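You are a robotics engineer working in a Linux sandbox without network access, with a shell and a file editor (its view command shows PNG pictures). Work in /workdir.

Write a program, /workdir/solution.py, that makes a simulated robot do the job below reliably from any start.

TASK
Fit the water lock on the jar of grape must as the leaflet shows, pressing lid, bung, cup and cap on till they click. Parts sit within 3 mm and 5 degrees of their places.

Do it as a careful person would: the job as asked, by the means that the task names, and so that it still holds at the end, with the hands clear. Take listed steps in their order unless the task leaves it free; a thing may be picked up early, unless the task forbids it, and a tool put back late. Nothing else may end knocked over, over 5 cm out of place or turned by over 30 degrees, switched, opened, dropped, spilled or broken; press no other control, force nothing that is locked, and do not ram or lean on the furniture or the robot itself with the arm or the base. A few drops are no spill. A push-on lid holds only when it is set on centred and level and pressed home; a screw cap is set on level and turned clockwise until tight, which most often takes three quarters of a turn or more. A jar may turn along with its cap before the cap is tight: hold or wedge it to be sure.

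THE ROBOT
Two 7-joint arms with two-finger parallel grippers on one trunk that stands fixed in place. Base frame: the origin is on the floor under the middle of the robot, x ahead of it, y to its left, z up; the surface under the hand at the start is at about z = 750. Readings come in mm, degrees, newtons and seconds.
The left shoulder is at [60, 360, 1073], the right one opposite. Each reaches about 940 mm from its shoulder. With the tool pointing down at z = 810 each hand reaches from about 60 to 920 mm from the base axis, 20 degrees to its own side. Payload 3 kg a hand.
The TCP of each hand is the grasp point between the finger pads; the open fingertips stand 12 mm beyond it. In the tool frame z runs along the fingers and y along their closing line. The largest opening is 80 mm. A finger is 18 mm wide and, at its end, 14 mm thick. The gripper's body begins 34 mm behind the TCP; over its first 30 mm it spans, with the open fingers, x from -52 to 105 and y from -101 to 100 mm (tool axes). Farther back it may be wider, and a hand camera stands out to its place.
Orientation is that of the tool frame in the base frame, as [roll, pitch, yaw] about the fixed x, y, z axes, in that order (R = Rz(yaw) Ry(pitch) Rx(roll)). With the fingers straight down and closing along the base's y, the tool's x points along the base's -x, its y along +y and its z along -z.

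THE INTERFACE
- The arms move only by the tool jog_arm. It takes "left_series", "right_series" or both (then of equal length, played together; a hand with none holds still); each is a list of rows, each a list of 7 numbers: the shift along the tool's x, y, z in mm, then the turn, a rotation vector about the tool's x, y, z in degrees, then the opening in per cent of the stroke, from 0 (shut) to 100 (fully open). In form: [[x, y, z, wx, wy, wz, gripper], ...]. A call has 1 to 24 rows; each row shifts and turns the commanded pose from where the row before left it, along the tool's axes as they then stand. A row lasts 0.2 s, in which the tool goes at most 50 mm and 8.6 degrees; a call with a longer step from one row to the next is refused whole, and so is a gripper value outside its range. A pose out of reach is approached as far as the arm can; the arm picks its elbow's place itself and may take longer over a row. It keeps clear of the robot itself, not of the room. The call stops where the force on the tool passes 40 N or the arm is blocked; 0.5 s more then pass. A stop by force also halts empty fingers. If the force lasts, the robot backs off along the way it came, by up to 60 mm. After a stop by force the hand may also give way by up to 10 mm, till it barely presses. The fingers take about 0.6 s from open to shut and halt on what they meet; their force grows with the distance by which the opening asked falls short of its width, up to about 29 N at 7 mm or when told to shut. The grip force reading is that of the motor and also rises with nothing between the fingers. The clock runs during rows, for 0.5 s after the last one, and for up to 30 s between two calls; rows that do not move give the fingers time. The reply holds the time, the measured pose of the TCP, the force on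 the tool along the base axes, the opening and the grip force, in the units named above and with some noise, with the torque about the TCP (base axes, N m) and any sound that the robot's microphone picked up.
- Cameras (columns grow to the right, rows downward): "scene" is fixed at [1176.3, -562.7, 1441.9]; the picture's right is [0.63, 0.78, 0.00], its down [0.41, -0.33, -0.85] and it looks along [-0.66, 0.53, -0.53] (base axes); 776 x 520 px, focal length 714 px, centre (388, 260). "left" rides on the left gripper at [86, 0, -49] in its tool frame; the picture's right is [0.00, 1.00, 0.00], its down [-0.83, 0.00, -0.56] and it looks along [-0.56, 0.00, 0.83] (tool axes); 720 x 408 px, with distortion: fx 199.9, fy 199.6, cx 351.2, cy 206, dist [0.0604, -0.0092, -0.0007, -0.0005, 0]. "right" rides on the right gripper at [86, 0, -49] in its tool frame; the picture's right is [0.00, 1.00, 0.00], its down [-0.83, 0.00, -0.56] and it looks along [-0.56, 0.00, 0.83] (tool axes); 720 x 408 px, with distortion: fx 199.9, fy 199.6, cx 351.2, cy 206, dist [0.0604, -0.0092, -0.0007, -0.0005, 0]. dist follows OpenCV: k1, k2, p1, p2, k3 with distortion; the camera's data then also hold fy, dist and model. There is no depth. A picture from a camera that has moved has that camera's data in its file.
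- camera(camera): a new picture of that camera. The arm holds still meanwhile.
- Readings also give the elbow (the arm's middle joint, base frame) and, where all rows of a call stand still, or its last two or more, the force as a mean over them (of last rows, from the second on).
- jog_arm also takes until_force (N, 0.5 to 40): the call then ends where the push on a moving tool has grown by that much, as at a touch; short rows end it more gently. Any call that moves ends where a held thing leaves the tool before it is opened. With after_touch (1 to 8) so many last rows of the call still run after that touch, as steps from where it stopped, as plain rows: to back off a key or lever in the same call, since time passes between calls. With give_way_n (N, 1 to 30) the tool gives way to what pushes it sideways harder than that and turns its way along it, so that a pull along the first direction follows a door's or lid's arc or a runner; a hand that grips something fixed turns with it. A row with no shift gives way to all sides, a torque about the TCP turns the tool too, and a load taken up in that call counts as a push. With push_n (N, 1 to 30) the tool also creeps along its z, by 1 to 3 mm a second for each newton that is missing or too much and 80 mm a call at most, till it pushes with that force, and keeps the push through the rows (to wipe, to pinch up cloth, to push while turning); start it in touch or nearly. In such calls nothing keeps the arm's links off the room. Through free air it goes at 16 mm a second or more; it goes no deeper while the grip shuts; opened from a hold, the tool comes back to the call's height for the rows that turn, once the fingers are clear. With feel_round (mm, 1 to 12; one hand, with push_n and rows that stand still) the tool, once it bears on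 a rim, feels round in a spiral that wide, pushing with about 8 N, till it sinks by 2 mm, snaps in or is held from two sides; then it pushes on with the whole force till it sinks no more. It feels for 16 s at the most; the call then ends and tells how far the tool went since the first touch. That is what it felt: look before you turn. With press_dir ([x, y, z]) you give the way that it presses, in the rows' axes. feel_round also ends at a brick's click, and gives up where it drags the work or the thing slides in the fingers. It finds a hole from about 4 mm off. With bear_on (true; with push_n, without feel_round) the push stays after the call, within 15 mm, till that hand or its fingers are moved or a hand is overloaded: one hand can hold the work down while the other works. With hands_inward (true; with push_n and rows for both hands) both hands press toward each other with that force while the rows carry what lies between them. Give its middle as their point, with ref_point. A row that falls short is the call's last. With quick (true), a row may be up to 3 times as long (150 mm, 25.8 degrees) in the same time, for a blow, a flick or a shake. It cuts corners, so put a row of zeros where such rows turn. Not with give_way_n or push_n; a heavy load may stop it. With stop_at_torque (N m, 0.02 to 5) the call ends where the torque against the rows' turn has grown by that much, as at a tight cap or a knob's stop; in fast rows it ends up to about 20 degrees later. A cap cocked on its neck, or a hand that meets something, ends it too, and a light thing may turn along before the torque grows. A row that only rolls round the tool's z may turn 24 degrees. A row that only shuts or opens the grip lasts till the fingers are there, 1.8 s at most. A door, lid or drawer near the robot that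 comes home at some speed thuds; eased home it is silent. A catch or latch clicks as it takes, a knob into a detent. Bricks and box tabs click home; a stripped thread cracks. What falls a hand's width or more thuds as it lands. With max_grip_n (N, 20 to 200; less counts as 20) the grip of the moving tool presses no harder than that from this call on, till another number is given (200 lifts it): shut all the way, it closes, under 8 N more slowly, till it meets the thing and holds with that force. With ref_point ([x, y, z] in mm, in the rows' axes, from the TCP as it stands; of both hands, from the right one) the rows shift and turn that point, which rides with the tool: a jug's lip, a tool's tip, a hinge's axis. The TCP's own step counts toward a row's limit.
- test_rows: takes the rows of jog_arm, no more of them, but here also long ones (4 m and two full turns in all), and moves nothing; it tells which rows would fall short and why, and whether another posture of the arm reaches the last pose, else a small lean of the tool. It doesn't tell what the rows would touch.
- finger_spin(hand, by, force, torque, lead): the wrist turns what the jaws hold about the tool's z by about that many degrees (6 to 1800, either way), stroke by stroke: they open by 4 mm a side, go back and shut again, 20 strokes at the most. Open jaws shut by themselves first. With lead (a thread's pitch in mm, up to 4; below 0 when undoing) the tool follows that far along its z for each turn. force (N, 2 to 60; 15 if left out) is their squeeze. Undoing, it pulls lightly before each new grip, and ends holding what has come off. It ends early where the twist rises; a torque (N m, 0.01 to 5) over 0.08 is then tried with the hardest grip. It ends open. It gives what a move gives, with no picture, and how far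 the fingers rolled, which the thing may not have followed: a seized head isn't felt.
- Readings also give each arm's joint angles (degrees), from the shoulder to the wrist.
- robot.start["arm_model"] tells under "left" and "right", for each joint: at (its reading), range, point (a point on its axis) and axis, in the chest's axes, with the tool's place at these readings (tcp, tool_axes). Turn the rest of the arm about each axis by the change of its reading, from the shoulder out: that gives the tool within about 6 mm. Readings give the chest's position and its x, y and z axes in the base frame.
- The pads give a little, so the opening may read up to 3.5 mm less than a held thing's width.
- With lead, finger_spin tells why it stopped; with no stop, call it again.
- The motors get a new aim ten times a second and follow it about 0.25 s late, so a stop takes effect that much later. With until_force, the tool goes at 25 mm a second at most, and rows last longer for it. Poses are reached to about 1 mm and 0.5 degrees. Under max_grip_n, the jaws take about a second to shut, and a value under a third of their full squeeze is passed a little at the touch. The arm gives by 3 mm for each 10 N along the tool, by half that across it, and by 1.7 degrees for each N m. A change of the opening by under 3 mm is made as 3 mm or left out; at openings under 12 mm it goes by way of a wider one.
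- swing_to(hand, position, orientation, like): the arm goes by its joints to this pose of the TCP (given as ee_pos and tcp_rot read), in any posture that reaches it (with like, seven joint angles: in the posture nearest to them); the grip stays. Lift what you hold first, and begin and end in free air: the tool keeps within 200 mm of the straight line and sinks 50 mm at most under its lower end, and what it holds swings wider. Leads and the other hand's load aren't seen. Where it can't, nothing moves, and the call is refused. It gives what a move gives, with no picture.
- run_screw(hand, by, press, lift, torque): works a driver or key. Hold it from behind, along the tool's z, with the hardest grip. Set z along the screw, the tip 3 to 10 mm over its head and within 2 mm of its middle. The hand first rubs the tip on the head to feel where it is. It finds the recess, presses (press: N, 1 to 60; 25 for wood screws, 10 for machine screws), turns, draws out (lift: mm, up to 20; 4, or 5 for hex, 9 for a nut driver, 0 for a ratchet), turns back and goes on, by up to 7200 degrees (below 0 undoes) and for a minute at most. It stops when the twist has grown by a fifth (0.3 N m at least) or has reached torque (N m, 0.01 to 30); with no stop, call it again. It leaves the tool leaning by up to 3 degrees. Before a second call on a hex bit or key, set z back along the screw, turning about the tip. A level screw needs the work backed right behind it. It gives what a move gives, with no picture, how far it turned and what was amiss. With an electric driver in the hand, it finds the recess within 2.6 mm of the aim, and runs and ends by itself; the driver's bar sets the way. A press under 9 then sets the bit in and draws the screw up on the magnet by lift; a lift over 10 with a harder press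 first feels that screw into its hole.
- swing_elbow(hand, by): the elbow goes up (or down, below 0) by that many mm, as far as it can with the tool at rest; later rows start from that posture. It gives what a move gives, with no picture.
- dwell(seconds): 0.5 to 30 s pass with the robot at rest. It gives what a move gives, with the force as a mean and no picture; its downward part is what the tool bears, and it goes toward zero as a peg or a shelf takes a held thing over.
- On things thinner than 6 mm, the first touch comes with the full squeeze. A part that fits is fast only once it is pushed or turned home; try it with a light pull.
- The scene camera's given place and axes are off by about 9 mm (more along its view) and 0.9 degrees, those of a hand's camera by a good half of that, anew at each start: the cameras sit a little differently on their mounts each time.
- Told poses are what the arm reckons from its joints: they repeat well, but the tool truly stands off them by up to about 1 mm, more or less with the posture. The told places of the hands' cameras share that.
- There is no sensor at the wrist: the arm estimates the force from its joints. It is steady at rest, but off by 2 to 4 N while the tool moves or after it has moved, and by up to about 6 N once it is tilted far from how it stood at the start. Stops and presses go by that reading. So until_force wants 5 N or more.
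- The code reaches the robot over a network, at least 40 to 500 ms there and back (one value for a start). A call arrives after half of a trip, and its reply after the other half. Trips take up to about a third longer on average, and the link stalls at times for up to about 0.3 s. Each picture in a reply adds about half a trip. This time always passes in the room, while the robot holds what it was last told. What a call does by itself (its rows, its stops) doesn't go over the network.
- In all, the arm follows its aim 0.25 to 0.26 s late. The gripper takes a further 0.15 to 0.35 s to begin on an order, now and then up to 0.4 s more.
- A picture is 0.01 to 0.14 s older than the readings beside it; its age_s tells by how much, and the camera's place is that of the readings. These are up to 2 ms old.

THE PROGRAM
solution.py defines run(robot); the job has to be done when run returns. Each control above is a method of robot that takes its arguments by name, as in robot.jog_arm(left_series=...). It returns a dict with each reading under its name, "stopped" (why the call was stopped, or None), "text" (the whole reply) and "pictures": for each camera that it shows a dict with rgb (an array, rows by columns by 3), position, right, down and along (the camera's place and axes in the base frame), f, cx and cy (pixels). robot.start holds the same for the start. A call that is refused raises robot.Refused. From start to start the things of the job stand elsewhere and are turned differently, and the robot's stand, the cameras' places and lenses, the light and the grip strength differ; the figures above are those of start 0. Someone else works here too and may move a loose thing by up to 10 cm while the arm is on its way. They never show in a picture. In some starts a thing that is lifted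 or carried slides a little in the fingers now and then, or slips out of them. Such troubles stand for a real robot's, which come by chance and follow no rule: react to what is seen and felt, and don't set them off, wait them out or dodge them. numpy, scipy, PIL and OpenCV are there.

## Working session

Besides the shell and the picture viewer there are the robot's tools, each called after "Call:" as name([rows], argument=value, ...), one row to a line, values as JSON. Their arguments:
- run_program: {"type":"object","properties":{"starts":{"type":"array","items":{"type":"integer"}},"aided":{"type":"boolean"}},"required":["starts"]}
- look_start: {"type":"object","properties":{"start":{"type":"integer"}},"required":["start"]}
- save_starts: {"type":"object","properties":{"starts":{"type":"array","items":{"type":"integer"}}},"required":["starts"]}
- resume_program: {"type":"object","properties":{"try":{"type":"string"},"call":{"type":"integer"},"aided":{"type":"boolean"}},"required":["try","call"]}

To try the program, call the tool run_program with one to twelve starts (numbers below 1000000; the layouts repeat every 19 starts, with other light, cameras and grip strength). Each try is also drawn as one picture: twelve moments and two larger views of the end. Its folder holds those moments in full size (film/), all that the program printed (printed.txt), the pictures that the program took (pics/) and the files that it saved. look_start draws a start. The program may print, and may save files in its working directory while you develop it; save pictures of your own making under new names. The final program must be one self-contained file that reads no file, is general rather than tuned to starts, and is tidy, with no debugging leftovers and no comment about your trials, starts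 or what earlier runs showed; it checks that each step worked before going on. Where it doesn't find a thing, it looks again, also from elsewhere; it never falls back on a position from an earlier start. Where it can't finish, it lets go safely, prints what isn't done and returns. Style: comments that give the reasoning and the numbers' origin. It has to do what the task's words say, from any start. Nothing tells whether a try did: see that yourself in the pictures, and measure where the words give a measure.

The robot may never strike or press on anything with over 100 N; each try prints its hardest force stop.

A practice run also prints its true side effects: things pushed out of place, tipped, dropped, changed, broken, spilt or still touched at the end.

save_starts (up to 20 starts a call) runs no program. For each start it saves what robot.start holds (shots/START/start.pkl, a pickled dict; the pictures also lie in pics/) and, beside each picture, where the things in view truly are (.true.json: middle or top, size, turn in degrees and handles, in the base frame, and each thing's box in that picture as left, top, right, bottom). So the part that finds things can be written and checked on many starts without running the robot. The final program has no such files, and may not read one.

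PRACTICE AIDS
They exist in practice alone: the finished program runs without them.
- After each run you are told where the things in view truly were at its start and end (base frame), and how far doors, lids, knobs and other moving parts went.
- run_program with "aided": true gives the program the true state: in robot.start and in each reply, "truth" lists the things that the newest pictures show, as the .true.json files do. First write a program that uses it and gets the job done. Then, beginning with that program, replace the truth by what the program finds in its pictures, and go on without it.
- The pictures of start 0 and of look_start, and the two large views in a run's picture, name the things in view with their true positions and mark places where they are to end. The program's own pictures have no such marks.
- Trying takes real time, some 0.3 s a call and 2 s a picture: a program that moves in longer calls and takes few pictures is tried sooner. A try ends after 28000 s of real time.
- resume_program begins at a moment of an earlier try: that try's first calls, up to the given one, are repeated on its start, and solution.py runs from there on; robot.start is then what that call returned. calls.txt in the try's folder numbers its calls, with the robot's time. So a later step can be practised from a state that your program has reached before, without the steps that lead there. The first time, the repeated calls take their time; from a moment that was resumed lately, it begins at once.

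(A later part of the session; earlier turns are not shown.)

```bash
cd /workdir/dev; cat p4.py p5.py
```

```text
# -------------------------------------------------------------------------------------- motion


class Trouble(Exception):
    """A step did not go as planned; the text says what was seen or felt."""


class Balls:
    """An obstacle made of balls: the arm that is not at work."""
    name = "other arm"

    def __init__(self, centres, radii):
        self.centres, self.radii = centres, radii

    def distance(self, points):
        squares = (np.sum(points ** 2, -1)[..., None] - 2 * points @ self.centres.T
                   + np.sum(self.centres ** 2, -1))
        return (np.sqrt(squares.clip(0)) - self.radii).min(-1)


class Driver:
    """Moves the arms and keeps the newest readings."""
    OPEN = 80.0
    # Elbow up and the hand high beside its own shoulder, out of the other arm's way.
    PARKED = np.array([-14.0, -18, 0, 122, 0, 76, -14])

    def __init__(self, robot):
        self.robot, self.now = robot, robot.start
        self.arms = {hand: Arm(hand, robot.start) for hand in HANDS}
        self.asked = {hand: min(self.gap(hand), self.OPEN) for hand in HANDS}
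        self.load = dict.fromkeys(HANDS)         # the held part, posed in the tool frame
        self.heard = ""

    # -- readings
    def tool(self, hand):
        rotation = Rotation.from_euler("xyz", self.now[hand + "_tcp_rot"], degrees=True)
        return pose(rotation.as_matrix(), self.now[hand + "_ee_pos"])

    def joints(self, hand):
        return np.array(self.now[hand + "_joint angles"])

    def gap(self, hand):
        return self.now[hand + "_finger_gap"]

    def force(self, hand):
        return np.array(self.now[hand + "_wrist_force"])

    def note(self, reply):
        self.now = reply
        self.heard += "".join(line for line in reply["text"].splitlines() if line.startswith("heard"))
        return reply["stopped"]

    # -- what is free
    def idle_arm(self, hand, parked=False):
        other = HANDS[1 - HANDS.index(hand)]
        q = self.PARKED if parked else self.joints(other)
        T, centres, radii = self.arms[other].balls(q[None])
        gripper = np.array([(0, y, z, 55) for y in (-60, 0, 60) for z in (-20, -80, -140)]
                           + [(85, 0, -60, 40), (0, 0, -200, 55), (0, 0, -250, 55)], float)
        return Balls(np.vstack([centres[0], apply(T[0], gripper[:, :3])]),
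                     np.r_[radii, gripper[:, 3]] + 15)

    @staticmethod
    def hand_room(hand, tools, things, gap, load=None):
        """Clearance of the hand, and of what it holds, at these tool poses."""
        balls = [hand_balls(hand), finger_balls(gap)]
        if load is not None:
            balls.append(load.balls())
            balls[-1][:, :3] = apply(load.T, balls[-1][:, :3])
        balls = np.vstack(balls)
        return clearance(apply(tools, balls[:, :3]), balls[:, 3], things)

    def link_room(self, hand, q, things):
        """Clearance of the arm's links, less 8 mm as the arm picks its own elbow place."""
        _, centres, radii = self.arms[hand].balls(q)
        return clearance(centres, radii + 8, things)

    def postures(self, hand, goals, things):
        """The easiest clear posture for each tool pose, and its cost (inf where there is none)."""
        arm = self.arms[hand]
        swivels = (0, -45, 45)
        seeds = np.vstack([arm.seeds(goals, swivel) for swivel in swivels])
        q, met = arm.solve(np.tile(goals, (len(swivels), 1, 1)), seeds, 30, 0.15)
        cost = self.posture_cost(hand, q, met, things) + 0.3 * np.abs(q[:, 2]) / 45
        q, cost = q.reshape(len(swivels), -1, 7), cost.reshape(len(swivels), -1)
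        best, each = cost.argmin(0), np.arange(len(goals))
        return q[best, each], cost[best, each]

    def posture_cost(self, hand, q, met, things):
        room = self.link_room(hand, q, things + [self.idle_arm(hand, parked=True)])
        cost = self.arms[hand].strain(q) + np.clip(1 - room / 25, 0, 1)
        # Under 40 degrees of bend the elbow is near its stretched, singular posture.
        return np.where(met & (room > 0) & (q[:, 3] > 40), cost, np.inf)

    def follow(self, hand, q, waypoints, things):
        """Postures after straight moves through batches of tool poses, and the worst cost."""
        worst = np.zeros(len(q))
        for goals in waypoints:
            q, met = self.arms[hand].solve(goals, q, 8)
            worst = np.maximum(worst, self.posture_cost(hand, q, met, things))
        return q, worst

    # -- moves
    def jog(self, hand, rows, **options):
        for first in range(0, len(rows), 24):
            series = {hand + "_series": [[float(v) for v in row] for row in rows[first:first + 24]]}
            stopped = self.note(self.robot.jog_arm(**series, **options))
            if stopped:
                return stopped
        return None

    def still(self, hand, count):
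        return [[0, 0, 0, 0, 0, 0, self.asked[hand] / self.OPEN * 100]] * count

    def line(self, hand, goal, step=25.0, **options):
        """Go straight to a tool pose in rows of so many mm; gives why it stopped, if it did."""
        here = self.tool(hand)
        mm, degrees = gap_between(here, goal)
        way = np.concatenate([here[None], blend(here, goal, int(max(mm / step, degrees / 5)) + 1)])
        steps = inv(way[:-1]) @ way[1:]
        turns = Rotation.from_matrix(steps[:, :3, :3]).as_rotvec(degrees=True)
        opening = self.still(hand, 1)[0][6]
        return self.jog(hand, [[*s[:3, 3], *w, opening] for s, w in zip(steps, turns)], **options)

    def settle(self, hand, goal, within=0.35):
        """Go to a tool pose in free air and work off what the joints' friction leaves over."""
        for _ in range(4):
            mm, degrees = gap_between(self.tool(hand), goal)
            if mm < within and degrees < 0.4:
                return
            if self.line(hand, goal):
                break
        if gap_between(self.tool(hand), goal)[0] > 2.5:
            raise Trouble(f"the {hand} hand did not reach its pose")

    def jaws(self, hand, gap):
        self.asked[hand] = min(gap, self.OPEN)
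        self.jog(hand, self.still(hand, 1))
        self.jog(hand, self.still(hand, 1))      # the pads spring back, and the reading with them

    def way_room(self, hand, corners, things):
        """Clearances along a way that runs straight in the joints from corner to corner."""
        q = np.vstack([np.linspace(a, b, int(np.abs(b - a).max() / 1.5) + 2)
                       for a, b in zip(corners, corners[1:])])
        things = things + [self.idle_arm(hand)]
        tools = self.arms[hand].forward(q)[0]
        return np.minimum(self.link_room(hand, q, things),
                          self.hand_room(hand, tools, things, self.gap(hand), self.load[hand]))

    def find_way(self, hand, goal, things):
        """Corners of a clear way to a posture: straight, else over raised or random ones."""
        arm, here = self.arms[hand], self.joints(hand)
        random = np.random.default_rng(0)

        def raised(q, by):
            T = arm.forward(q[None])[0][0]
            inward = unit((arm.shoulder - T[:3, 3]) * [1, 1, 0])
            return arm.solve(moved(T, by * (Z + 0.2 * inward))[None], q)[0][0]

        def ways():
            yield []
            for a, b in ((0, 60), (60, 0), (130, 0), (0, 130), (130, 60), (60, 130), (220, 60),
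                         (60, 220), (250, 250)):
                yield [raised(q, by) for q, by in ((here, a), (goal, b)) if by]
            for _ in range(60):
                a, b = (raised(q, random.uniform(0, 250)) for q in (here, goal))
                middle = (a + b) / 2 + random.normal(0, 15, 7) - [0, 15, 0, 0, 0, 0, 0]
                yield [a, np.clip(middle, arm.low + 10, arm.high - 10), b]

        best, best_score = None, -np.inf
        for between in ways():
            corners = [here] + between + [goal]
            room = self.way_room(hand, corners, things)
            # Wanted: 25 mm all the way, but no more than the ends have close to the ends.
            ramp = 2.0 * np.arange(len(room)) - 2
            wanted = np.minimum(25, np.minimum(room[0] + ramp, room[-1] + ramp[::-1]))
            score = (room - wanted).min()
            if score >= 0:
                return corners
            if score > best_score and room.min() >= min(6, room[0] - 1, room[-1] - 1):
                best, best_score = corners, score
        if best is None:
            raise Trouble(f"the {hand} arm has no clear way")
        return best

    def travel(self, hand, goal, things):
        """Swing the arm to a posture through free air."""
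        corners = self.find_way(hand, goal, things)
        for a, b in zip(corners, corners[1:]):
            # Short legs keep each swing close to the way that was checked.
            legs = int((np.abs(b - a) / [35, 35, 45, 35, 60, 45, 100]).max()) + 1
            for q in np.linspace(a, b, legs + 1)[1:]:
                T = self.arms[hand].forward(q[None])[0][0]
                angles = Rotation.from_matrix(T[:3, :3]).as_euler("xyz", degrees=True)
                try:
                    stopped = self.note(self.robot.swing_to(
                        hand=hand, position=T[:3, 3].tolist(), orientation=angles.tolist(),
                        like=q.tolist()))
                except self.robot.Refused as refusal:
                    raise Trouble(f"a swing of the {hand} arm was refused: {refusal}") from None
                if stopped:
                    raise Trouble(f"a swing of the {hand} arm stopped: {stopped}")

    def park(self, hand, things):
        if np.abs(self.joints(hand) - self.PARKED).max() > 6:
            self.travel(hand, self.PARKED, things)

    def bring(self, hand, goal, things):
        """Park the other arm, then swing this one to a posture."""
        self.park(HANDS[1 - HANDS.index(hand)], things)
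        self.travel(hand, goal, things)


# ------------------------------------------------------------------------------------ pictures


def chroma_of(rgb):
    """log(R / G) and log(B / G): free of brightness, and a colour cast only shifts them."""
    logs = np.log(rgb + 6)
    return logs[..., ::2] - logs[..., 1:2]


def ramp(value, zero, one):
    return np.clip((value - zero) / (one - zero), 0, 1)


class Lens:
    """What is learnt about one camera: how it truly sits on its mount, and its colour cast."""

    def __init__(self):
        self.error = np.eye(4)                  # the true camera in the told camera's frame
        # A hand camera is off by some 4 mm across its view, twice that along it, and 0.6 degrees.
        self.information = np.diag(1 / np.r_[4, 4, 8, np.radians([0.6] * 3)] ** 2)
        self.table_colour = None


class View:
    """One picture with its camera.  Cameras have x to the right, y down and z along the view."""

    def __init__(self, picture, lens, tool=None, gap=80.0):
        self.rgb = picture["rgb"].astype(np.float32)
        self.smooth = cv2.GaussianBlur(self.rgb, (0, 0), 0.7)
        self.size = np.array(self.rgb.shape[1::-1])
        axes = np.column_stack([picture[key] for key in ("right", "down", "along")])
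        self.told = pose(Rotation.from_matrix(axes).as_matrix(), picture["position"])
        self.focal = np.array([picture["f"], picture.get("fy", picture["f"])])
        self.centre = np.array([picture["cx"], picture["cy"]])
        self.dist = np.array(picture.get("dist", np.zeros(5)), float)
        self.lens, self.tool, self.gap = lens, tool, gap
        self.drift = np.eye(4)                  # the arm's own small error in this one posture
        self.cache = {}

    @property
    def camera(self):
        return self.told @ self.drift @ self.lens.error

    @property
    def eye(self):
        return self.camera[:3, 3]

    def to_pixels(self, p):
        """Pixels of points in the camera's frame (OpenCV's lens model)."""
        k1, k2, p1, p2, k3 = self.dist
        x, y = np.moveaxis(p[..., :2] / np.maximum(p[..., 2:], 1e-3), -1, 0)
        r2 = x * x + y * y
        # The model folds back far outside the picture, so it is cut off there.
        radial = np.where(r2 < 4.5, 1 + r2 * (k1 + r2 * (k2 + r2 * k3)), 2)
        bent = np.stack([x * radial + 2 * p1 * x * y + p2 * (r2 + 2 * x * x),
                         y * radial + 2 * p2 * x * y + p1 * (r2 + 2 * y * y)], -1)
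        return np.clip(self.centre + self.focal * bent, -3000, 3000)

    def project(self, points):
        return self.to_pixels(apply(inv(self.camera), points))

    def rays(self, pixels):
        K = np.array([[self.focal[0], 0, self.centre[0]], [0, self.focal[1], self.centre[1]], Z])
        flat = cv2.undistortPoints(np.array(pixels, float).reshape(-1, 1, 2), K, self.dist)[:, 0]
        return unit(np.column_stack([flat, np.ones(len(flat))])) @ self.camera[:3, :3].T

    def on_level(self, pixels, z):
        """Where the pixels' rays meet a level plane."""
        rays = self.rays(pixels)
        return self.eye + rays * ((z - self.eye[2]) / np.minimum(rays[:, 2], -1e-3))[:, None]

    def sample(self, image, pixels):
        """The image between its pixels; 0 outside."""
        flat = pixels.reshape(-1, 2).astype(np.float32)
        padded = np.pad(flat, ((0, -len(flat) % 512 or 512), (0, 0))).reshape(-1, 512, 2)
        values = cv2.remap(image, padded, None, cv2.INTER_LINEAR)
        return values.reshape(-1, *image.shape[2:])[:len(flat)].reshape(
            pixels.shape[:-1] + image.shape[2:])

    def free(self):
        """1 where the picture shows more than its border and the hand's own fingers and body."""
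        if "free" not in self.cache:
            mask = np.zeros(self.rgb.shape[:2], np.uint8)
            mask[3:-3, 3:-3] = 1
            if self.tool is not None:
                g = self.gap / 2
                pieces = [[(x, y, -33) for x in (-30, 22) for y in (-102, 102)]
                          + [(22, y, -60) for y in (-102, 102)]]
                for s in (-1, 1):
                    pieces.append([(x, s * y, z) for x in (-9, 9) for y in (g, g + 14) for z in (12, -8)])
                    pieces.append([(x, s * y, z) for x in (-10.5, 10.5) for y, z in (
                        (g + 4, -6), (g + 15, 0), (g + 27, -22), (g + 27, -36), (g + 3, -36))])
                for piece in pieces:
                    hull = cv2.convexHull(self.project(apply(self.tool, np.array(piece, float)))
                                          .round().astype(np.int32))
                    cv2.fillConvexPoly(mask, hull, 0)
                    cv2.polylines(mask, [hull], True, 0, 5)
            self.cache["free"] = mask.astype(np.float32)
        return self.cache["free"]

    def sees(self, points, things=(), grow=2.0):
        """Which points are in the picture and not behind the hand or one of the things."""
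        seen = self.sample(self.free(), self.project(points)) > 0.9
        for thing in things:
            seen &= ~thing.hides(self.eye, points, grow)
        return seen

    def table_colour(self):
        """The median colour of the picture's bluish pixels, which the blue table outnumbers."""
        a, b = np.moveaxis(chroma_of(self.smooth), -1, 0)
        blue = (b - a > 0.2) & (b > 0) & (self.free() > 0) & (self.smooth[..., 1] > 40)
        return np.median(self.smooth[blue], 0) if blue.any() else np.array([85.0, 120, 150])

    def colour(self):
        """Redness, blueness and log brightness of each pixel, all 0 for the table."""
        if "colour" not in self.cache:
            table = self.table_colour()
            cast = table if self.lens.table_colour is None else self.lens.table_colour
            bright = np.log((self.smooth.sum(-1) + 18) / (table.sum() + 18))
            self.cache["colour"] = (*np.moveaxis(chroma_of(self.smooth) - chroma_of(cast), -1, 0), bright)
        return self.cache["colour"]

    def tint(self, name):
        """How well each pixel has a thing's colour, 0 to 1.

        Measured (redness, blueness): table (0, 0), lid and paper (0.23, -0.18), wood (0.41, -0.48),
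        must (0.65, 0.03), bung (1.2, -0.31), cap (-0.5, -0.74), bell (-0.25, 0.4), the clear cup
        (0.11, -0.09) over the table and (0.22, -0.2) over wood.  The limits lie between these."""
        if name not in self.cache:
            a, b, bright = self.colour()
            self.cache[name] = {
                "jar": lambda: ramp(a, 0.36, 0.48) * ramp(a, 0.95, 0.8) * ramp(b, -0.2, -0.08)
                * ramp(bright, -0.7, -0.5),
                "bung": lambda: ramp(a, 0.72, 0.92) * ramp(a + b, 0.3, 0.5),
                "cap": lambda: ramp(-a - b, 0.3, 0.6) * ramp(-b, 0.15, 0.35),
                "bell": lambda: ramp(b - 0.5 * a, 0.17, 0.32) * ramp(a, 0.2, 0.1),
                "lid": lambda: ramp(np.hypot(a - 0.24, b + 0.2), 0.15, 0.08) * ramp(bright, -1.3, -0.9),
                "cup": lambda: ramp(a - b, 0.06, 0.17) * ramp(a - b, 0.76, 0.54)
                * ramp(np.abs(a + b), 0.18, 0.09) * ramp(bright, -0.7, -0.4),
                "board": lambda: ramp(np.hypot(a - 0.45, b + 0.5), 0.3, 0.18),
                "table": lambda: ramp(np.hypot(a, b), 0.22, 0.12) * ramp(bright, -0.9, -0.6),
                "hole": lambda: ramp(cv2.GaussianBlur(bright, (0, 0), 4) - bright, 0.2, 0.5),
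                "leaflet": lambda: ramp(np.hypot(a - 0.25, b + 0.19), 0.16, 0.09),
            }[name]().astype(np.float32)
        return self.cache[name]


# -------------------------------------------------------------------------- fitting the models


def match_edges(view, thing, things, reach):
    """Look for a thing's edges within reach pixels of where its pose puts them.

    Gives the visible edge points, their normals in the picture, how far along its normal each
    edge was found, how much each find counts (0 for none), and which points lie on the outline."""
    eye, focal = view.eye, view.focal[0]
    mm_per_pixel = np.linalg.norm(thing.middle - eye) / focal
    points, along, dark = thing.edges(eye, np.clip(2.5 * mm_per_pixel, 1.5, 5))
    keep = view.sees(points, [t for t in things if t is not thing], 1.5 * mm_per_pixel)
    keep &= ~thing.hides(eye, points, -0.2)
    points, along, dark = points[keep], along[keep], dark[keep]
    if not len(points):
        return points, np.zeros((0, 2)), np.zeros(0), np.zeros(0), np.zeros(0, bool)
    pixels = view.project(points)
    tangent = unit(view.project(points + 0.3 * along) - pixels)
    normal = tangent[:, ::-1] * [1, -1]
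    # Rays that pass the point on either side tell whether it is on the outline, and which way in.
    ahead, behind = (thing.hides(eye, eye + 3000 * view.rays(pixels + s * normal)) for s in (1, -1))
    inward = np.where(dark, 0, ahead.astype(int) - behind)

    offsets = np.arange(-reach - 5, reach + 5.1, 0.5)
    across = pixels[:, None] + offsets[:, None] * normal[:, None]
    profile = np.mean([view.sample(view.smooth, across + s * tangent[:, None]) for s in (-1, 0, 1)], 0)

    def both_sides(values, by):
        return np.roll(values, by, 1), np.roll(values, -by, 1)

    step = np.subtract(*both_sides(profile, 1))
    # Shadows and highlights are grey steps, so a change of hue counts for more.
    strength = np.sqrt(np.mean(step ** 2, -1) + 2 * np.var(step, -1))
    grey = profile.mean(-1)
    line_width = 3 if thing.name == "jar" else 1.2
    sides = both_sides(grey, int(np.clip(round(line_width / mm_per_pixel + 3), 4, 8)))
    ridge = (np.mean(sides, 0) - grey) * (np.minimum(*sides) > grey + 2)
    strength = np.where(dark[:, None], ridge / 2, strength)
    tint = view.sample(view.tint(thing.name), across)
    contrast = -inward[:, None] * np.subtract(*both_sides(tint, 4))
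    trust = np.where(inward[:, None] != 0, 0.15 + contrast.clip(0), 1)
    before, after = both_sides(strength, 1)
    peak = (strength >= before) & (strength > after) & (np.abs(offsets) <= reach) & (strength > 1.5)
    score = peak * np.sqrt(strength.clip(0, 25)) * trust * np.exp(-(offsets / reach) ** 2)
    i = np.arange(len(points)), score.argmax(1)
    bend = np.minimum(before[i] + after[i] - 2 * strength[i], -1e-6)
    found = offsets[i[1]] + np.clip(0.25 * (before[i] - after[i]) / bend, -0.25, 0.25)
    weight = (score[i] > 0) * ramp(strength[i], 1, 5) * np.minimum(1, 0.25 + trust[i])
    outline = (inward != 0) | dark
    # Inner edges have one colour on both sides and are easily mixed up: they only fine-tune.
    return points, normal, found, weight * np.where(outline, 1, 0.4 * (reach < 3)), outline


class Guess:
    """Things that move as one in a fit, and how far (mm, degrees) they may be from their poses.

    The poses of held things are in the tool frame."""

    def __init__(self, things, mm, degrees, held=False):
        self.things, self.held = [thing for thing in things], held
        self.pivot = things[0].middle
        self.information = np.diag(1 / np.r_[np.broadcast_to(mm, 3),
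                                             np.radians(np.broadcast_to(degrees, 3))] ** 2)
        self.change = np.zeros(6)
        self.seen, self.agreement = 0, 0.0      # outline points in view; the share that fit

    def seen_in(self, view):
        return [t.at(view.tool @ t.T) for t in self.things] if self.held else self.things

    def step(self, change):
        pivot = self.pivot + self.change[:3]
        motion = shift(pivot) @ small_motion(change) @ shift(-pivot)
        self.things = [t.at(motion @ t.T) for t in self.things]
        self.change += change


def small_motion(change):
    return pose(Rotation.from_rotvec(change[3:]).as_matrix(), change[:3])


def fit(guesses, views, others=(), reaches=(5, 3, 2, 1.5), calibrate=False):
    """Move the guesses till their edges lie on those in the views (robust least squares).

    With calibrate, the cameras' mounting errors are found as well and kept for later fits.  That
    needs views from hands that are turned differently; each may be off by the arm's own error."""
    lenses = list({id(view.lens): view.lens for view in views}.values()) if calibrate else []
    drifting = list(views) if calibrate else []
    drift_information = np.diag(np.repeat([1 / 0.4, 1 / np.radians(0.06)], 3) ** 2)
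    priors = ([g.information for g in guesses] + [lens.information for lens in lenses]
              + [drift_information] * len(drifting))
    prior = linalg.block_diag(*priors)
    total = np.concatenate([g.change for g in guesses] + [np.zeros(6 * len(lenses + drifting))])
    for reach in reaches:
        rows, misses, weights, tally = [], [], [], np.zeros((len(guesses), 2))
        for v, view in enumerate(views):
            shown = [g.seen_in(view) for g in guesses]
            things = [*others, *itertools.chain(*shown)]
            to_camera = inv(view.camera)
            for k, guess in enumerate(guesses):
                for thing in shown[k]:
                    points, normal, found, weight, outline = match_edges(view, thing, things, reach)
                    tally[k] += outline.sum(), np.sum(outline * weight * (np.abs(found) < 1))
                    p = apply(to_camera, points)
                    # How far each point slides along its normal for a mm along the camera's axes.
                    slide = np.column_stack([np.sum((view.to_pixels(p + 0.1 * axis) - view.to_pixels(p))
                                                    * normal, 1) / 0.1 for axis in (X, Y, Z)])
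                    frame = to_camera @ view.tool if guess.held else to_camera
                    own = slide @ frame[:3, :3]
                    lever = apply(inv(frame), p) - guess.pivot - guess.change[:3]
                    J = np.zeros((len(p), len(priors), 6))
                    J[:, k] = np.hstack([own, np.cross(lever, own)])
                    if calibrate:
                        of_camera = -np.hstack([slide, np.cross(p, slide)])
                        J[:, len(guesses) + lenses.index(view.lens)] = of_camera
                        J[:, len(guesses) + len(lenses) + v] = of_camera * (not guess.held)
                    rows.append(J.reshape(len(p), len(prior)))
                    misses.append(found)
                    weights.append(weight)
        J, miss, weight = np.vstack(rows), np.concatenate(misses), np.concatenate(weights)
        change = np.zeros(len(prior))
        for scale in np.geomspace(reach, max(0.4, reach / 4), 5):
            # An edge is found to 0.3 px, but neighbours err alike: each counts as 1 px.
            w = weight / (1 + ((miss - J @ change) / scale) ** 2) ** 1.5
            information = prior + J.T @ (J * w[:, None])
            change = np.linalg.solve(information, J.T @ (w * miss) - prior @ total)
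        total += change
        changes = iter(change.reshape(-1, 6))
        for guess, (seen, agreed) in zip(guesses, tally):
            guess.step(next(changes))
            guess.seen, guess.agreement = seen, agreed / max(seen, 1)
        for lens in lenses:
            lens.error = lens.error @ small_motion(next(changes))
        for view in drifting:
            view.drift = view.drift @ small_motion(next(changes))
    # The models are not exact, so a camera is never taken as known better than this.
    floor = np.diag(np.repeat([0.5, np.radians(0.1)], 3) ** 2)
    for k, lens in enumerate(lenses, len(guesses)):
        lens.information = inv(inv(information)[6 * k:6 * k + 6, 6 * k:6 * k + 6] + floor)
```

```bash
cd /workdir/dev; cat p6.py p7.py
```

```text
# ------------------------------------------------------------------------------ finding things

MUST = BOARD + 107           # level of the must in the jar


def ring(radius, z, count=16):
    a = np.linspace(0, 2 * np.pi, count, endpoint=False)
    return np.column_stack([radius * np.cos(a), radius * np.sin(a), np.full(count, z)])


def disc(radius, z):
    return np.vstack([ring(radius * k / 3, z, 6 * k) for k in (1, 2, 3)])


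def votes(name, views, things, points):
    """How well the points have a thing's colour, 0 to 1, in the views that see them."""
    flat = points.reshape(-1, 3)
    seen = np.array([view.sees(flat, things) for view in views])
    tint = np.array([view.sample(view.tint(name), view.project(flat)) for view in views])
    return ((seen * tint).sum(0) / (seen.sum(0) + 0.3)).reshape(points.shape[:-1])


def slide(name, views, things, centre, half, cell, shapes):
    """Slide shapes over a square about the centre; gives the places and each shape's scores there.

    A shape is two sets of points: those that should have the thing's colour, those that shouldn't.
    Only on a thing itself do all views agree on its colour, so the votes are squared."""
    shapes = [[np.round(points / cell).astype(int) for points in shape] for shape in shapes]
    every = np.vstack([points for shape in shapes for points in shape])
    reach, levels, n = np.abs(every[:, :2]).max(), np.unique(every[:, 2]), int(half / cell)
    steps = np.arange(-n - reach, n + reach + 1) * cell
    grid = np.stack(np.meshgrid(centre[0] + steps, centre[1] + steps, levels * cell, indexing="ij"), -1)
    windows = np.lib.stride_tricks.sliding_window_view(
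        votes(name, views, things, grid) ** 2, (2 * n + 1, 2 * n + 1), (0, 1))

    def mean(p):
        return windows[p[:, 0] + reach, p[:, 1] + reach, np.searchsorted(levels, p[:, 2])].mean(0)

    places = grid[reach:-reach, reach:-reach, 0].reshape(-1, 3) * [1, 1, 0]
    return places, np.array([(mean(inside) - mean(outside)).ravel() for inside, outside in shapes])


def best_of(places, scores):
    shape, place = np.unravel_index(scores.argmax(), scores.shape)
    return shape, places[place], scores.max()


def find_jar(views, lidded):
    """The jar, by the pink disc of its must or by the lid on it; None if it is not seen."""
    name, z, radius = ("lid", BOARD + SEAT["lid"] + 13, 42) if lidded else ("jar", MUST, 50)
    _, place, score = best_of(*slide(name, views, [], (650, 0), 480, 5.0,
                                     [(disc(radius, z), ring(radius + 22, z))]))
    return Round("jar", shift(place + BOARD * Z)) if score > 0.2 else None


def find_board(views, things, near):
    def frame(grow):
        x, y = 130 + grow, 210 + grow
        return np.array([p for u in np.linspace(-0.9, 0.9, 9) for s in (-1, 1)
                         for p in ((u * x, s * y, BOARD), (s * x, u * y, BOARD))])

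    turns = turn(Z, np.arange(-90, 90, 3))
    shape, place, score = best_of(*slide("board", views, things, near, 180, 4.0,
                                         [(apply(T, frame(-10)), apply(T, frame(10))) for T in turns]))
    return board_at(moved(turns[shape], place + TABLE * Z)) if score > 0.2 else None


def find_holder(views, things, board):
    """The wooden peg on the board that the cup can stand in: a dark hole with wood all round."""
    top = BOARD + 28
    places, dark = slide("hole", views, things, board.middle, 220, 2.0, [(disc(3, top), ring(12, top))])
    likely = places[np.argsort(-dark[0])[:400]]
    wood = votes("board", views, things, likely[:, None] + ring(12, top)).mean(1)
    score = np.sort(dark[0])[::-1][:400] * (wood > 0.6)
    return Round("holder", shift(likely[score.argmax()] + BOARD * Z)) if score.max() > 0.1 else None


def find_leaflet(views, things, near):
    """The leaflet beside the board, by its white page and the bare table round that."""
    def page(u, y):
        return [-134 * u, y, TABLE + 265 * u]

    across = np.linspace(-195, 195, 9)
    inside = np.array([page(u, y) for u in (0.04, 0.25, 0.5) for y in across])
    outside = np.array([[14, y, TABLE] for y in across]
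                       + [page(u, y) for u in (0.04, 0.25, 0.5) for y in (-226, 226)])
    turns = turn(Z, np.arange(0, 360, 4))
    shape, place, score = best_of(*slide("leaflet", views, things, near, 520, 8.0,
                                         [(apply(T, inside), apply(T, outside)) for T in turns]))
    return leaflet_at(moved(turns[shape], place + TABLE * Z)) if score > 0.2 else None


# Leans of a part's axis from upright at which it can rest: standing, propped on the board's edge,
# lying, upside down.
LEANS = {"lid": (0, 10, 155, 180), "bung": (0, 18, 72, 90, 180), "cup": (0, 78, 90, 102, 180),
         "bell": (0, 72, 90), "cap": (0, 18)}


# The share of a part's outline that must be met in the pictures; the clear cup's edges are faint.
FOUND = {"lid": 0.55, "bung": 0.6, "cup": 0.42, "bell": 0.55, "cap": 0.6}


def resting_ways(name):
    """The part in each way that it may rest, its middle over the origin."""
    ways = []
    for lean in LEANS[name]:
        for yaw in np.linspace(0, 360, 1 + int(30 * np.sin(np.radians(lean))), endpoint=False):
            part = Round(name, turn(Z, yaw) @ turn(Y, lean))
            for ground in (TABLE, (TABLE + BOARD) / 2, BOARD):
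                ways.append(part.at(moved(part.T, [*-part.middle[:2], ground - part.lowest()])))
    return ways


# A part's lean when it lies on flat ground, and the middle of the length on which it then bears.
LYING = {"bung": (72, 12), "cup": (90, 52), "bell": (90, 20)}


def laid(part, lean, ground):
    """The part turned the shortest way to a lean and set on level ground."""
    hinge = unit(np.cross(Z, part.axis) + 1e-9 * Y)
    part = part.at(shift(part.middle) @ turn(hinge, lean - angle_between(part.axis, Z))
                   @ shift(-part.middle) @ part.T)
    return part.at(moved(part.T, (ground - part.lowest()) * Z))


def at_rest(part, board):
    """Where a part can only rest flat, that tells its lean and height better than pictures do."""
    lean = angle_between(part.axis, Z)
    if lean < 15 or lean > 174:
        flat, foot = 180 * (lean > 90), apply(part.T, ring(part.radius, part.height / 2))
    elif part.name in LYING and abs(lean - LYING[part.name][0]) < 8:
        flat, middle = LYING[part.name]
        foot = apply(part.T, np.outer([0, 2 * middle], Z))
        foot = np.linspace(*foot) if part.name != "cup" else np.linspace(*foot)[12:-12]
    else:
        return part
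    outside = board.distance(np.vstack([foot.mean(0), foot]) * [1, 1, 0] + (BOARD - 4) * Z)
    ground = BOARD if outside[0] < -2 else TABLE if outside.min() > 0 else np.inf
    return laid(part, flat, ground) if abs(part.lowest() - ground) < 5 else part


def right_way_round(bell, views, things):
    """The bell's outline is the same both ways: its open end is the one that looks black."""
    body = bell.middle + bell.radius * unit(Z - bell.axis * bell.axis[2]) * (abs(bell.axis[2]) < 0.9)
    darkness = []
    for sign in (-1, 1):
        end = bell.middle + sign * bell.axis * bell.height / 2
        facing = [view for view in views if view.sees(np.array([end, body]), things).all()
                  and angle_between(view.eye - end, sign * bell.axis) < 72]
        # An open end is under half as bright as the wall; an end that is not seen counts between.
        darkness.append(np.median([np.diff(view.sample(view.colour()[2], view.project(
            np.array([end, body]))))[0] for view in facing] or [0.55]))
    flip = shift(bell.height * Z) @ turn(X, 180)
    return bell.at(bell.T @ flip) if darkness[1] > darkness[0] else bell


def find_part(name, views, things, near):
    """A loose part: patches of its colour, then its ways of resting there, then its edges."""
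    ways = resting_ways(name)
    size = np.hypot(ways[0].radius, ways[0].height / 2)
    places, (score,) = slide(name, views, things, near, 440, 4.0, [
        (disc(0.8 * ways[0].radius, BOARD + 12), ring(size + 12, BOARD + 12))])
    # Points spread evenly through the part: the best pose is the one that fills most of the patch.
    body = np.vstack([ring(0.8 * r, h, 1 + int(r * r / 20)) for _, r, h0, h1 in ways[0].tubes
                      for h in np.arange(h0 + 1.5, h1, 3)])
    shapes = [(apply(way.T, body), ring(size + 12, way.middle[2])) for way in ways]
    for _ in range(3):
        patch = places[score.argmax()]
        if score.max() < 0.1:
            break
        score[np.linalg.norm(places - patch, axis=1) < 40] = 0
        spots, scores = slide(name, views, things, patch, 26, 2.0, shapes)
        guesses = []
        for k in np.argsort(-scores.max(1)):
            way = ways[k].at(moved(ways[k].T, spots[scores[k].argmax()]))
            # The best few that differ in their lean or point well apart.
            if len(guesses) < 8 and not any(abs(way.axis[2] - g.things[0].axis[2]) < 1e-6 and
                                            angle_between(way.axis, g.things[0].axis) < 60
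                                            for g in guesses):
                guesses.append(Guess([way], (5, 5, 3), 8))
        for guess in guesses:
            fit([guess], views, things, (4, 3, 2, 1.5))
        resting = [g for g in guesses if TABLE - 4 < g.things[0].lowest() < BOARD + 5]
        best = max(resting, key=lambda guess: guess.agreement, default=None)
        if best and best.agreement > FOUND[name]:
            return right_way_round(best.things[0], views, things) if name == "bell" else best.things[0]
    return None
# ------------------------------------------------------------------------------ choosing grasps

# The band that the jaws take, as (radius, from, to), and the least and the wanted length of it
# on the pads.  The bell is taken by its very top: the fingers must stay out of the cup.
BAND = {"lid": (19, 13, 29, 9, 13), "bung": (17, 14, 26, 6, 9), "cup": (21, 26, 81, 12, 18),
        "bell": (11.5, 0, 40, 6, 8), "cap": (24, 0, 14, 7, 10)}
APPROACH = 55.0              # the hand comes straight down, and goes straight up, this far

# Grips are tool poses in the part's frame; lean is the tool's tilt against the part's axis.
Grips = namedtuple("Grips", "poses leans costs")
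Hold = namedtuple("Hold", "cost hand grip lean tool opening above")


def some(grips, which):
    return Grips(*(values[which] for values in grips))


def cheapest_per(groups, costs):
    """Index of the least finite cost in each group; groups has a row of keys for each cost."""
    order = np.argsort(costs)[:np.isfinite(costs).sum()]
    return order[np.unique(groups[order], axis=0, return_index=True)[1]]


def want(room, least, enough):
    """A cost of 1 at the least room that will do, 0 with enough, and no way with less."""
    return np.where(room < least, np.inf, ramp(room, enough, least) ** 2)


def all_grips(name):
    """Every way to close the jaws across a part's band, short of the roll round its axis."""
    radius, low, high, least, wanted = BAND[name]
    lean, across, up = (a.ravel() for a in np.meshgrid(
        np.arange(-170, 181, 10), np.arange(-9, 10, 3), np.arange(low - 9, high + 10, 1.5)))
    poses = pose(tool_down(0, lean)[:, :3, :3], np.outer(across, X) + np.outer(up, Z))
    line = apply(inv(poses), np.outer(np.arange(low + 0.25, high, 0.5), Z))
    # The pads are 18 x 21 mm; their outer 2 mm are left for errors.
    on_pad = (np.abs(line[..., 0]) < FINGER_HALF - 2) & (np.abs(line[..., 2] - 2) < 9)
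    off_middle = np.sum(on_pad * np.abs(line[..., 0]), 1) / on_pad.sum(1).clip(1)
    grips = Grips(poses, lean, want(on_pad.sum(1) / 2, least, wanted) + off_middle / 8)
    grips = some(grips, np.isfinite(grips.costs))
    room = Driver.hand_room("left", moved(grips.poses, 1000 * Z), [Round(name, shift(1000 * Z))],
                            2 * radius + 8)
    return some(grips._replace(costs=grips.costs + want(room, 1.5, 3)), room >= 1.5)


def seating_grips(name, seat, stack):
    """The grips with which the hand stays clear of the stack when the part is on its seat."""
    grips = all_grips(name)
    grips = some(grips, (grips.leans >= -40) & (grips.leans <= 80))
    room = np.minimum(*(Driver.hand_room("left", seat.T @ grips.poses, stack, 2 * BAND[name][0] + more)
                        for more in (0, 12)))
    # Straight grips press best, and with a lean under 0 the part hides its seat from the camera.
    costs = grips.costs + want(room, 1.5, 3) + (grips.leans / np.where(grips.leans < 0, 25, 50)) ** 2
    if name == "bell":
        costs += ramp(room, 12, 0)             # the more room there is, the less far it will drop
    return some(grips._replace(costs=costs), np.isfinite(costs))


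def holds(driver, hand, part, grips, things):
    """For each lean, the best of these grips with which a hand can take or leave the part."""
    width = 2 * BAND[part.name][0]
    rolls = np.arange(0, 360, 15)
    which, roll = (a.ravel() for a in np.meshgrid(np.arange(len(grips.poses)), rolls))
    tools = part.T @ turn(Z, roll) @ grips.poses[which]
    floors = [thing for thing in things if thing.name == "board"]
    others = [thing for thing in things if thing.name != "board"]

    # First only the fingertips' corners against the ground, as that is quick.
    corners = np.array([(x, s * (width / 2 + y), FINGER_TIP) for x in (-FINGER_HALF, FINGER_HALF)
                        for s in (-1, 1) for y in (0, 20)])
    costs = grips.costs[which] + want(clearance(apply(tools, corners), 0, floors), 1.8, 3.5)
    costs[tools[:, 2, 2] > -0.1] = np.inf
    groups = np.column_stack([grips.leans[which], roll, grips.poses[which, 2, 3] // 7])
    keep = cheapest_per(groups, costs)
    which, tools, groups, costs = which[keep], tools[keep], groups[keep], costs[keep]

    # The open jaws share the room there is between the part and its neighbours.
    way = [moved(tools, up * Z) for up in (0, 15, 35, APPROACH)]
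    body = hand_balls(hand)
    costs += 2 * want(np.min([clearance(apply(T, body[:, :3]), body[:, 3], things) for T in way], 0), 1, 12)
    openings, margins, room = width + np.array([7, 12, 18, 26]), [], np.inf
    for opening in (width + 2, *openings):
        balls = finger_balls(opening)
        centres = np.hstack([apply(T, balls[:, :3]) for T in way[:2]])
        radii = np.tile(balls[:, 3], 2)
        on_ground = clearance(centres, radii, floors) < 0.5
        room = np.minimum(room, np.where(on_ground, -1, clearance(centres + 100 * Z, radii, [
            thing.at(moved(thing.T, 100 * Z)) for thing in others])))
        margins.append(np.minimum(room, (opening - width) / 2))
    margins = np.array(margins[1:])
    costs += 2 * want(margins.max(0), 1.0, 8)
    keep = cheapest_per(groups[:, :2], costs)
    if not len(keep):
        return []

    q, effort = driver.postures(hand, tools[keep], things)
    above, worst = driver.follow(hand, q, [T[keep] for T in way[2:]], things)
    costs = costs[keep] + np.maximum(effort, worst)
    return [Hold(costs[i], hand, which[keep[i]], groups[keep[i], 0], tools[keep[i]],
                 openings[margins[:, keep[i]].argmax()], above[i])
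            for i in cheapest_per(groups[keep, :1], costs)]


def carries(driver, takes, grips, goal, things):
    """(cost, take, leave) for those holds on a part with which it can be left at the goal."""
    found = []
    for hand in HANDS:
        own = {take.lean: take for take in takes if take.hand == hand}
        if own:
            used = some(grips, [take.grip for take in own.values()])
            found += [(own[leave.lean].cost + leave.cost, own[leave.lean], leave) for leave in
                      holds(driver, hand, goal, used._replace(costs=0 * used.costs), things)]
    return sorted(found, key=lambda carry: carry[0])
```

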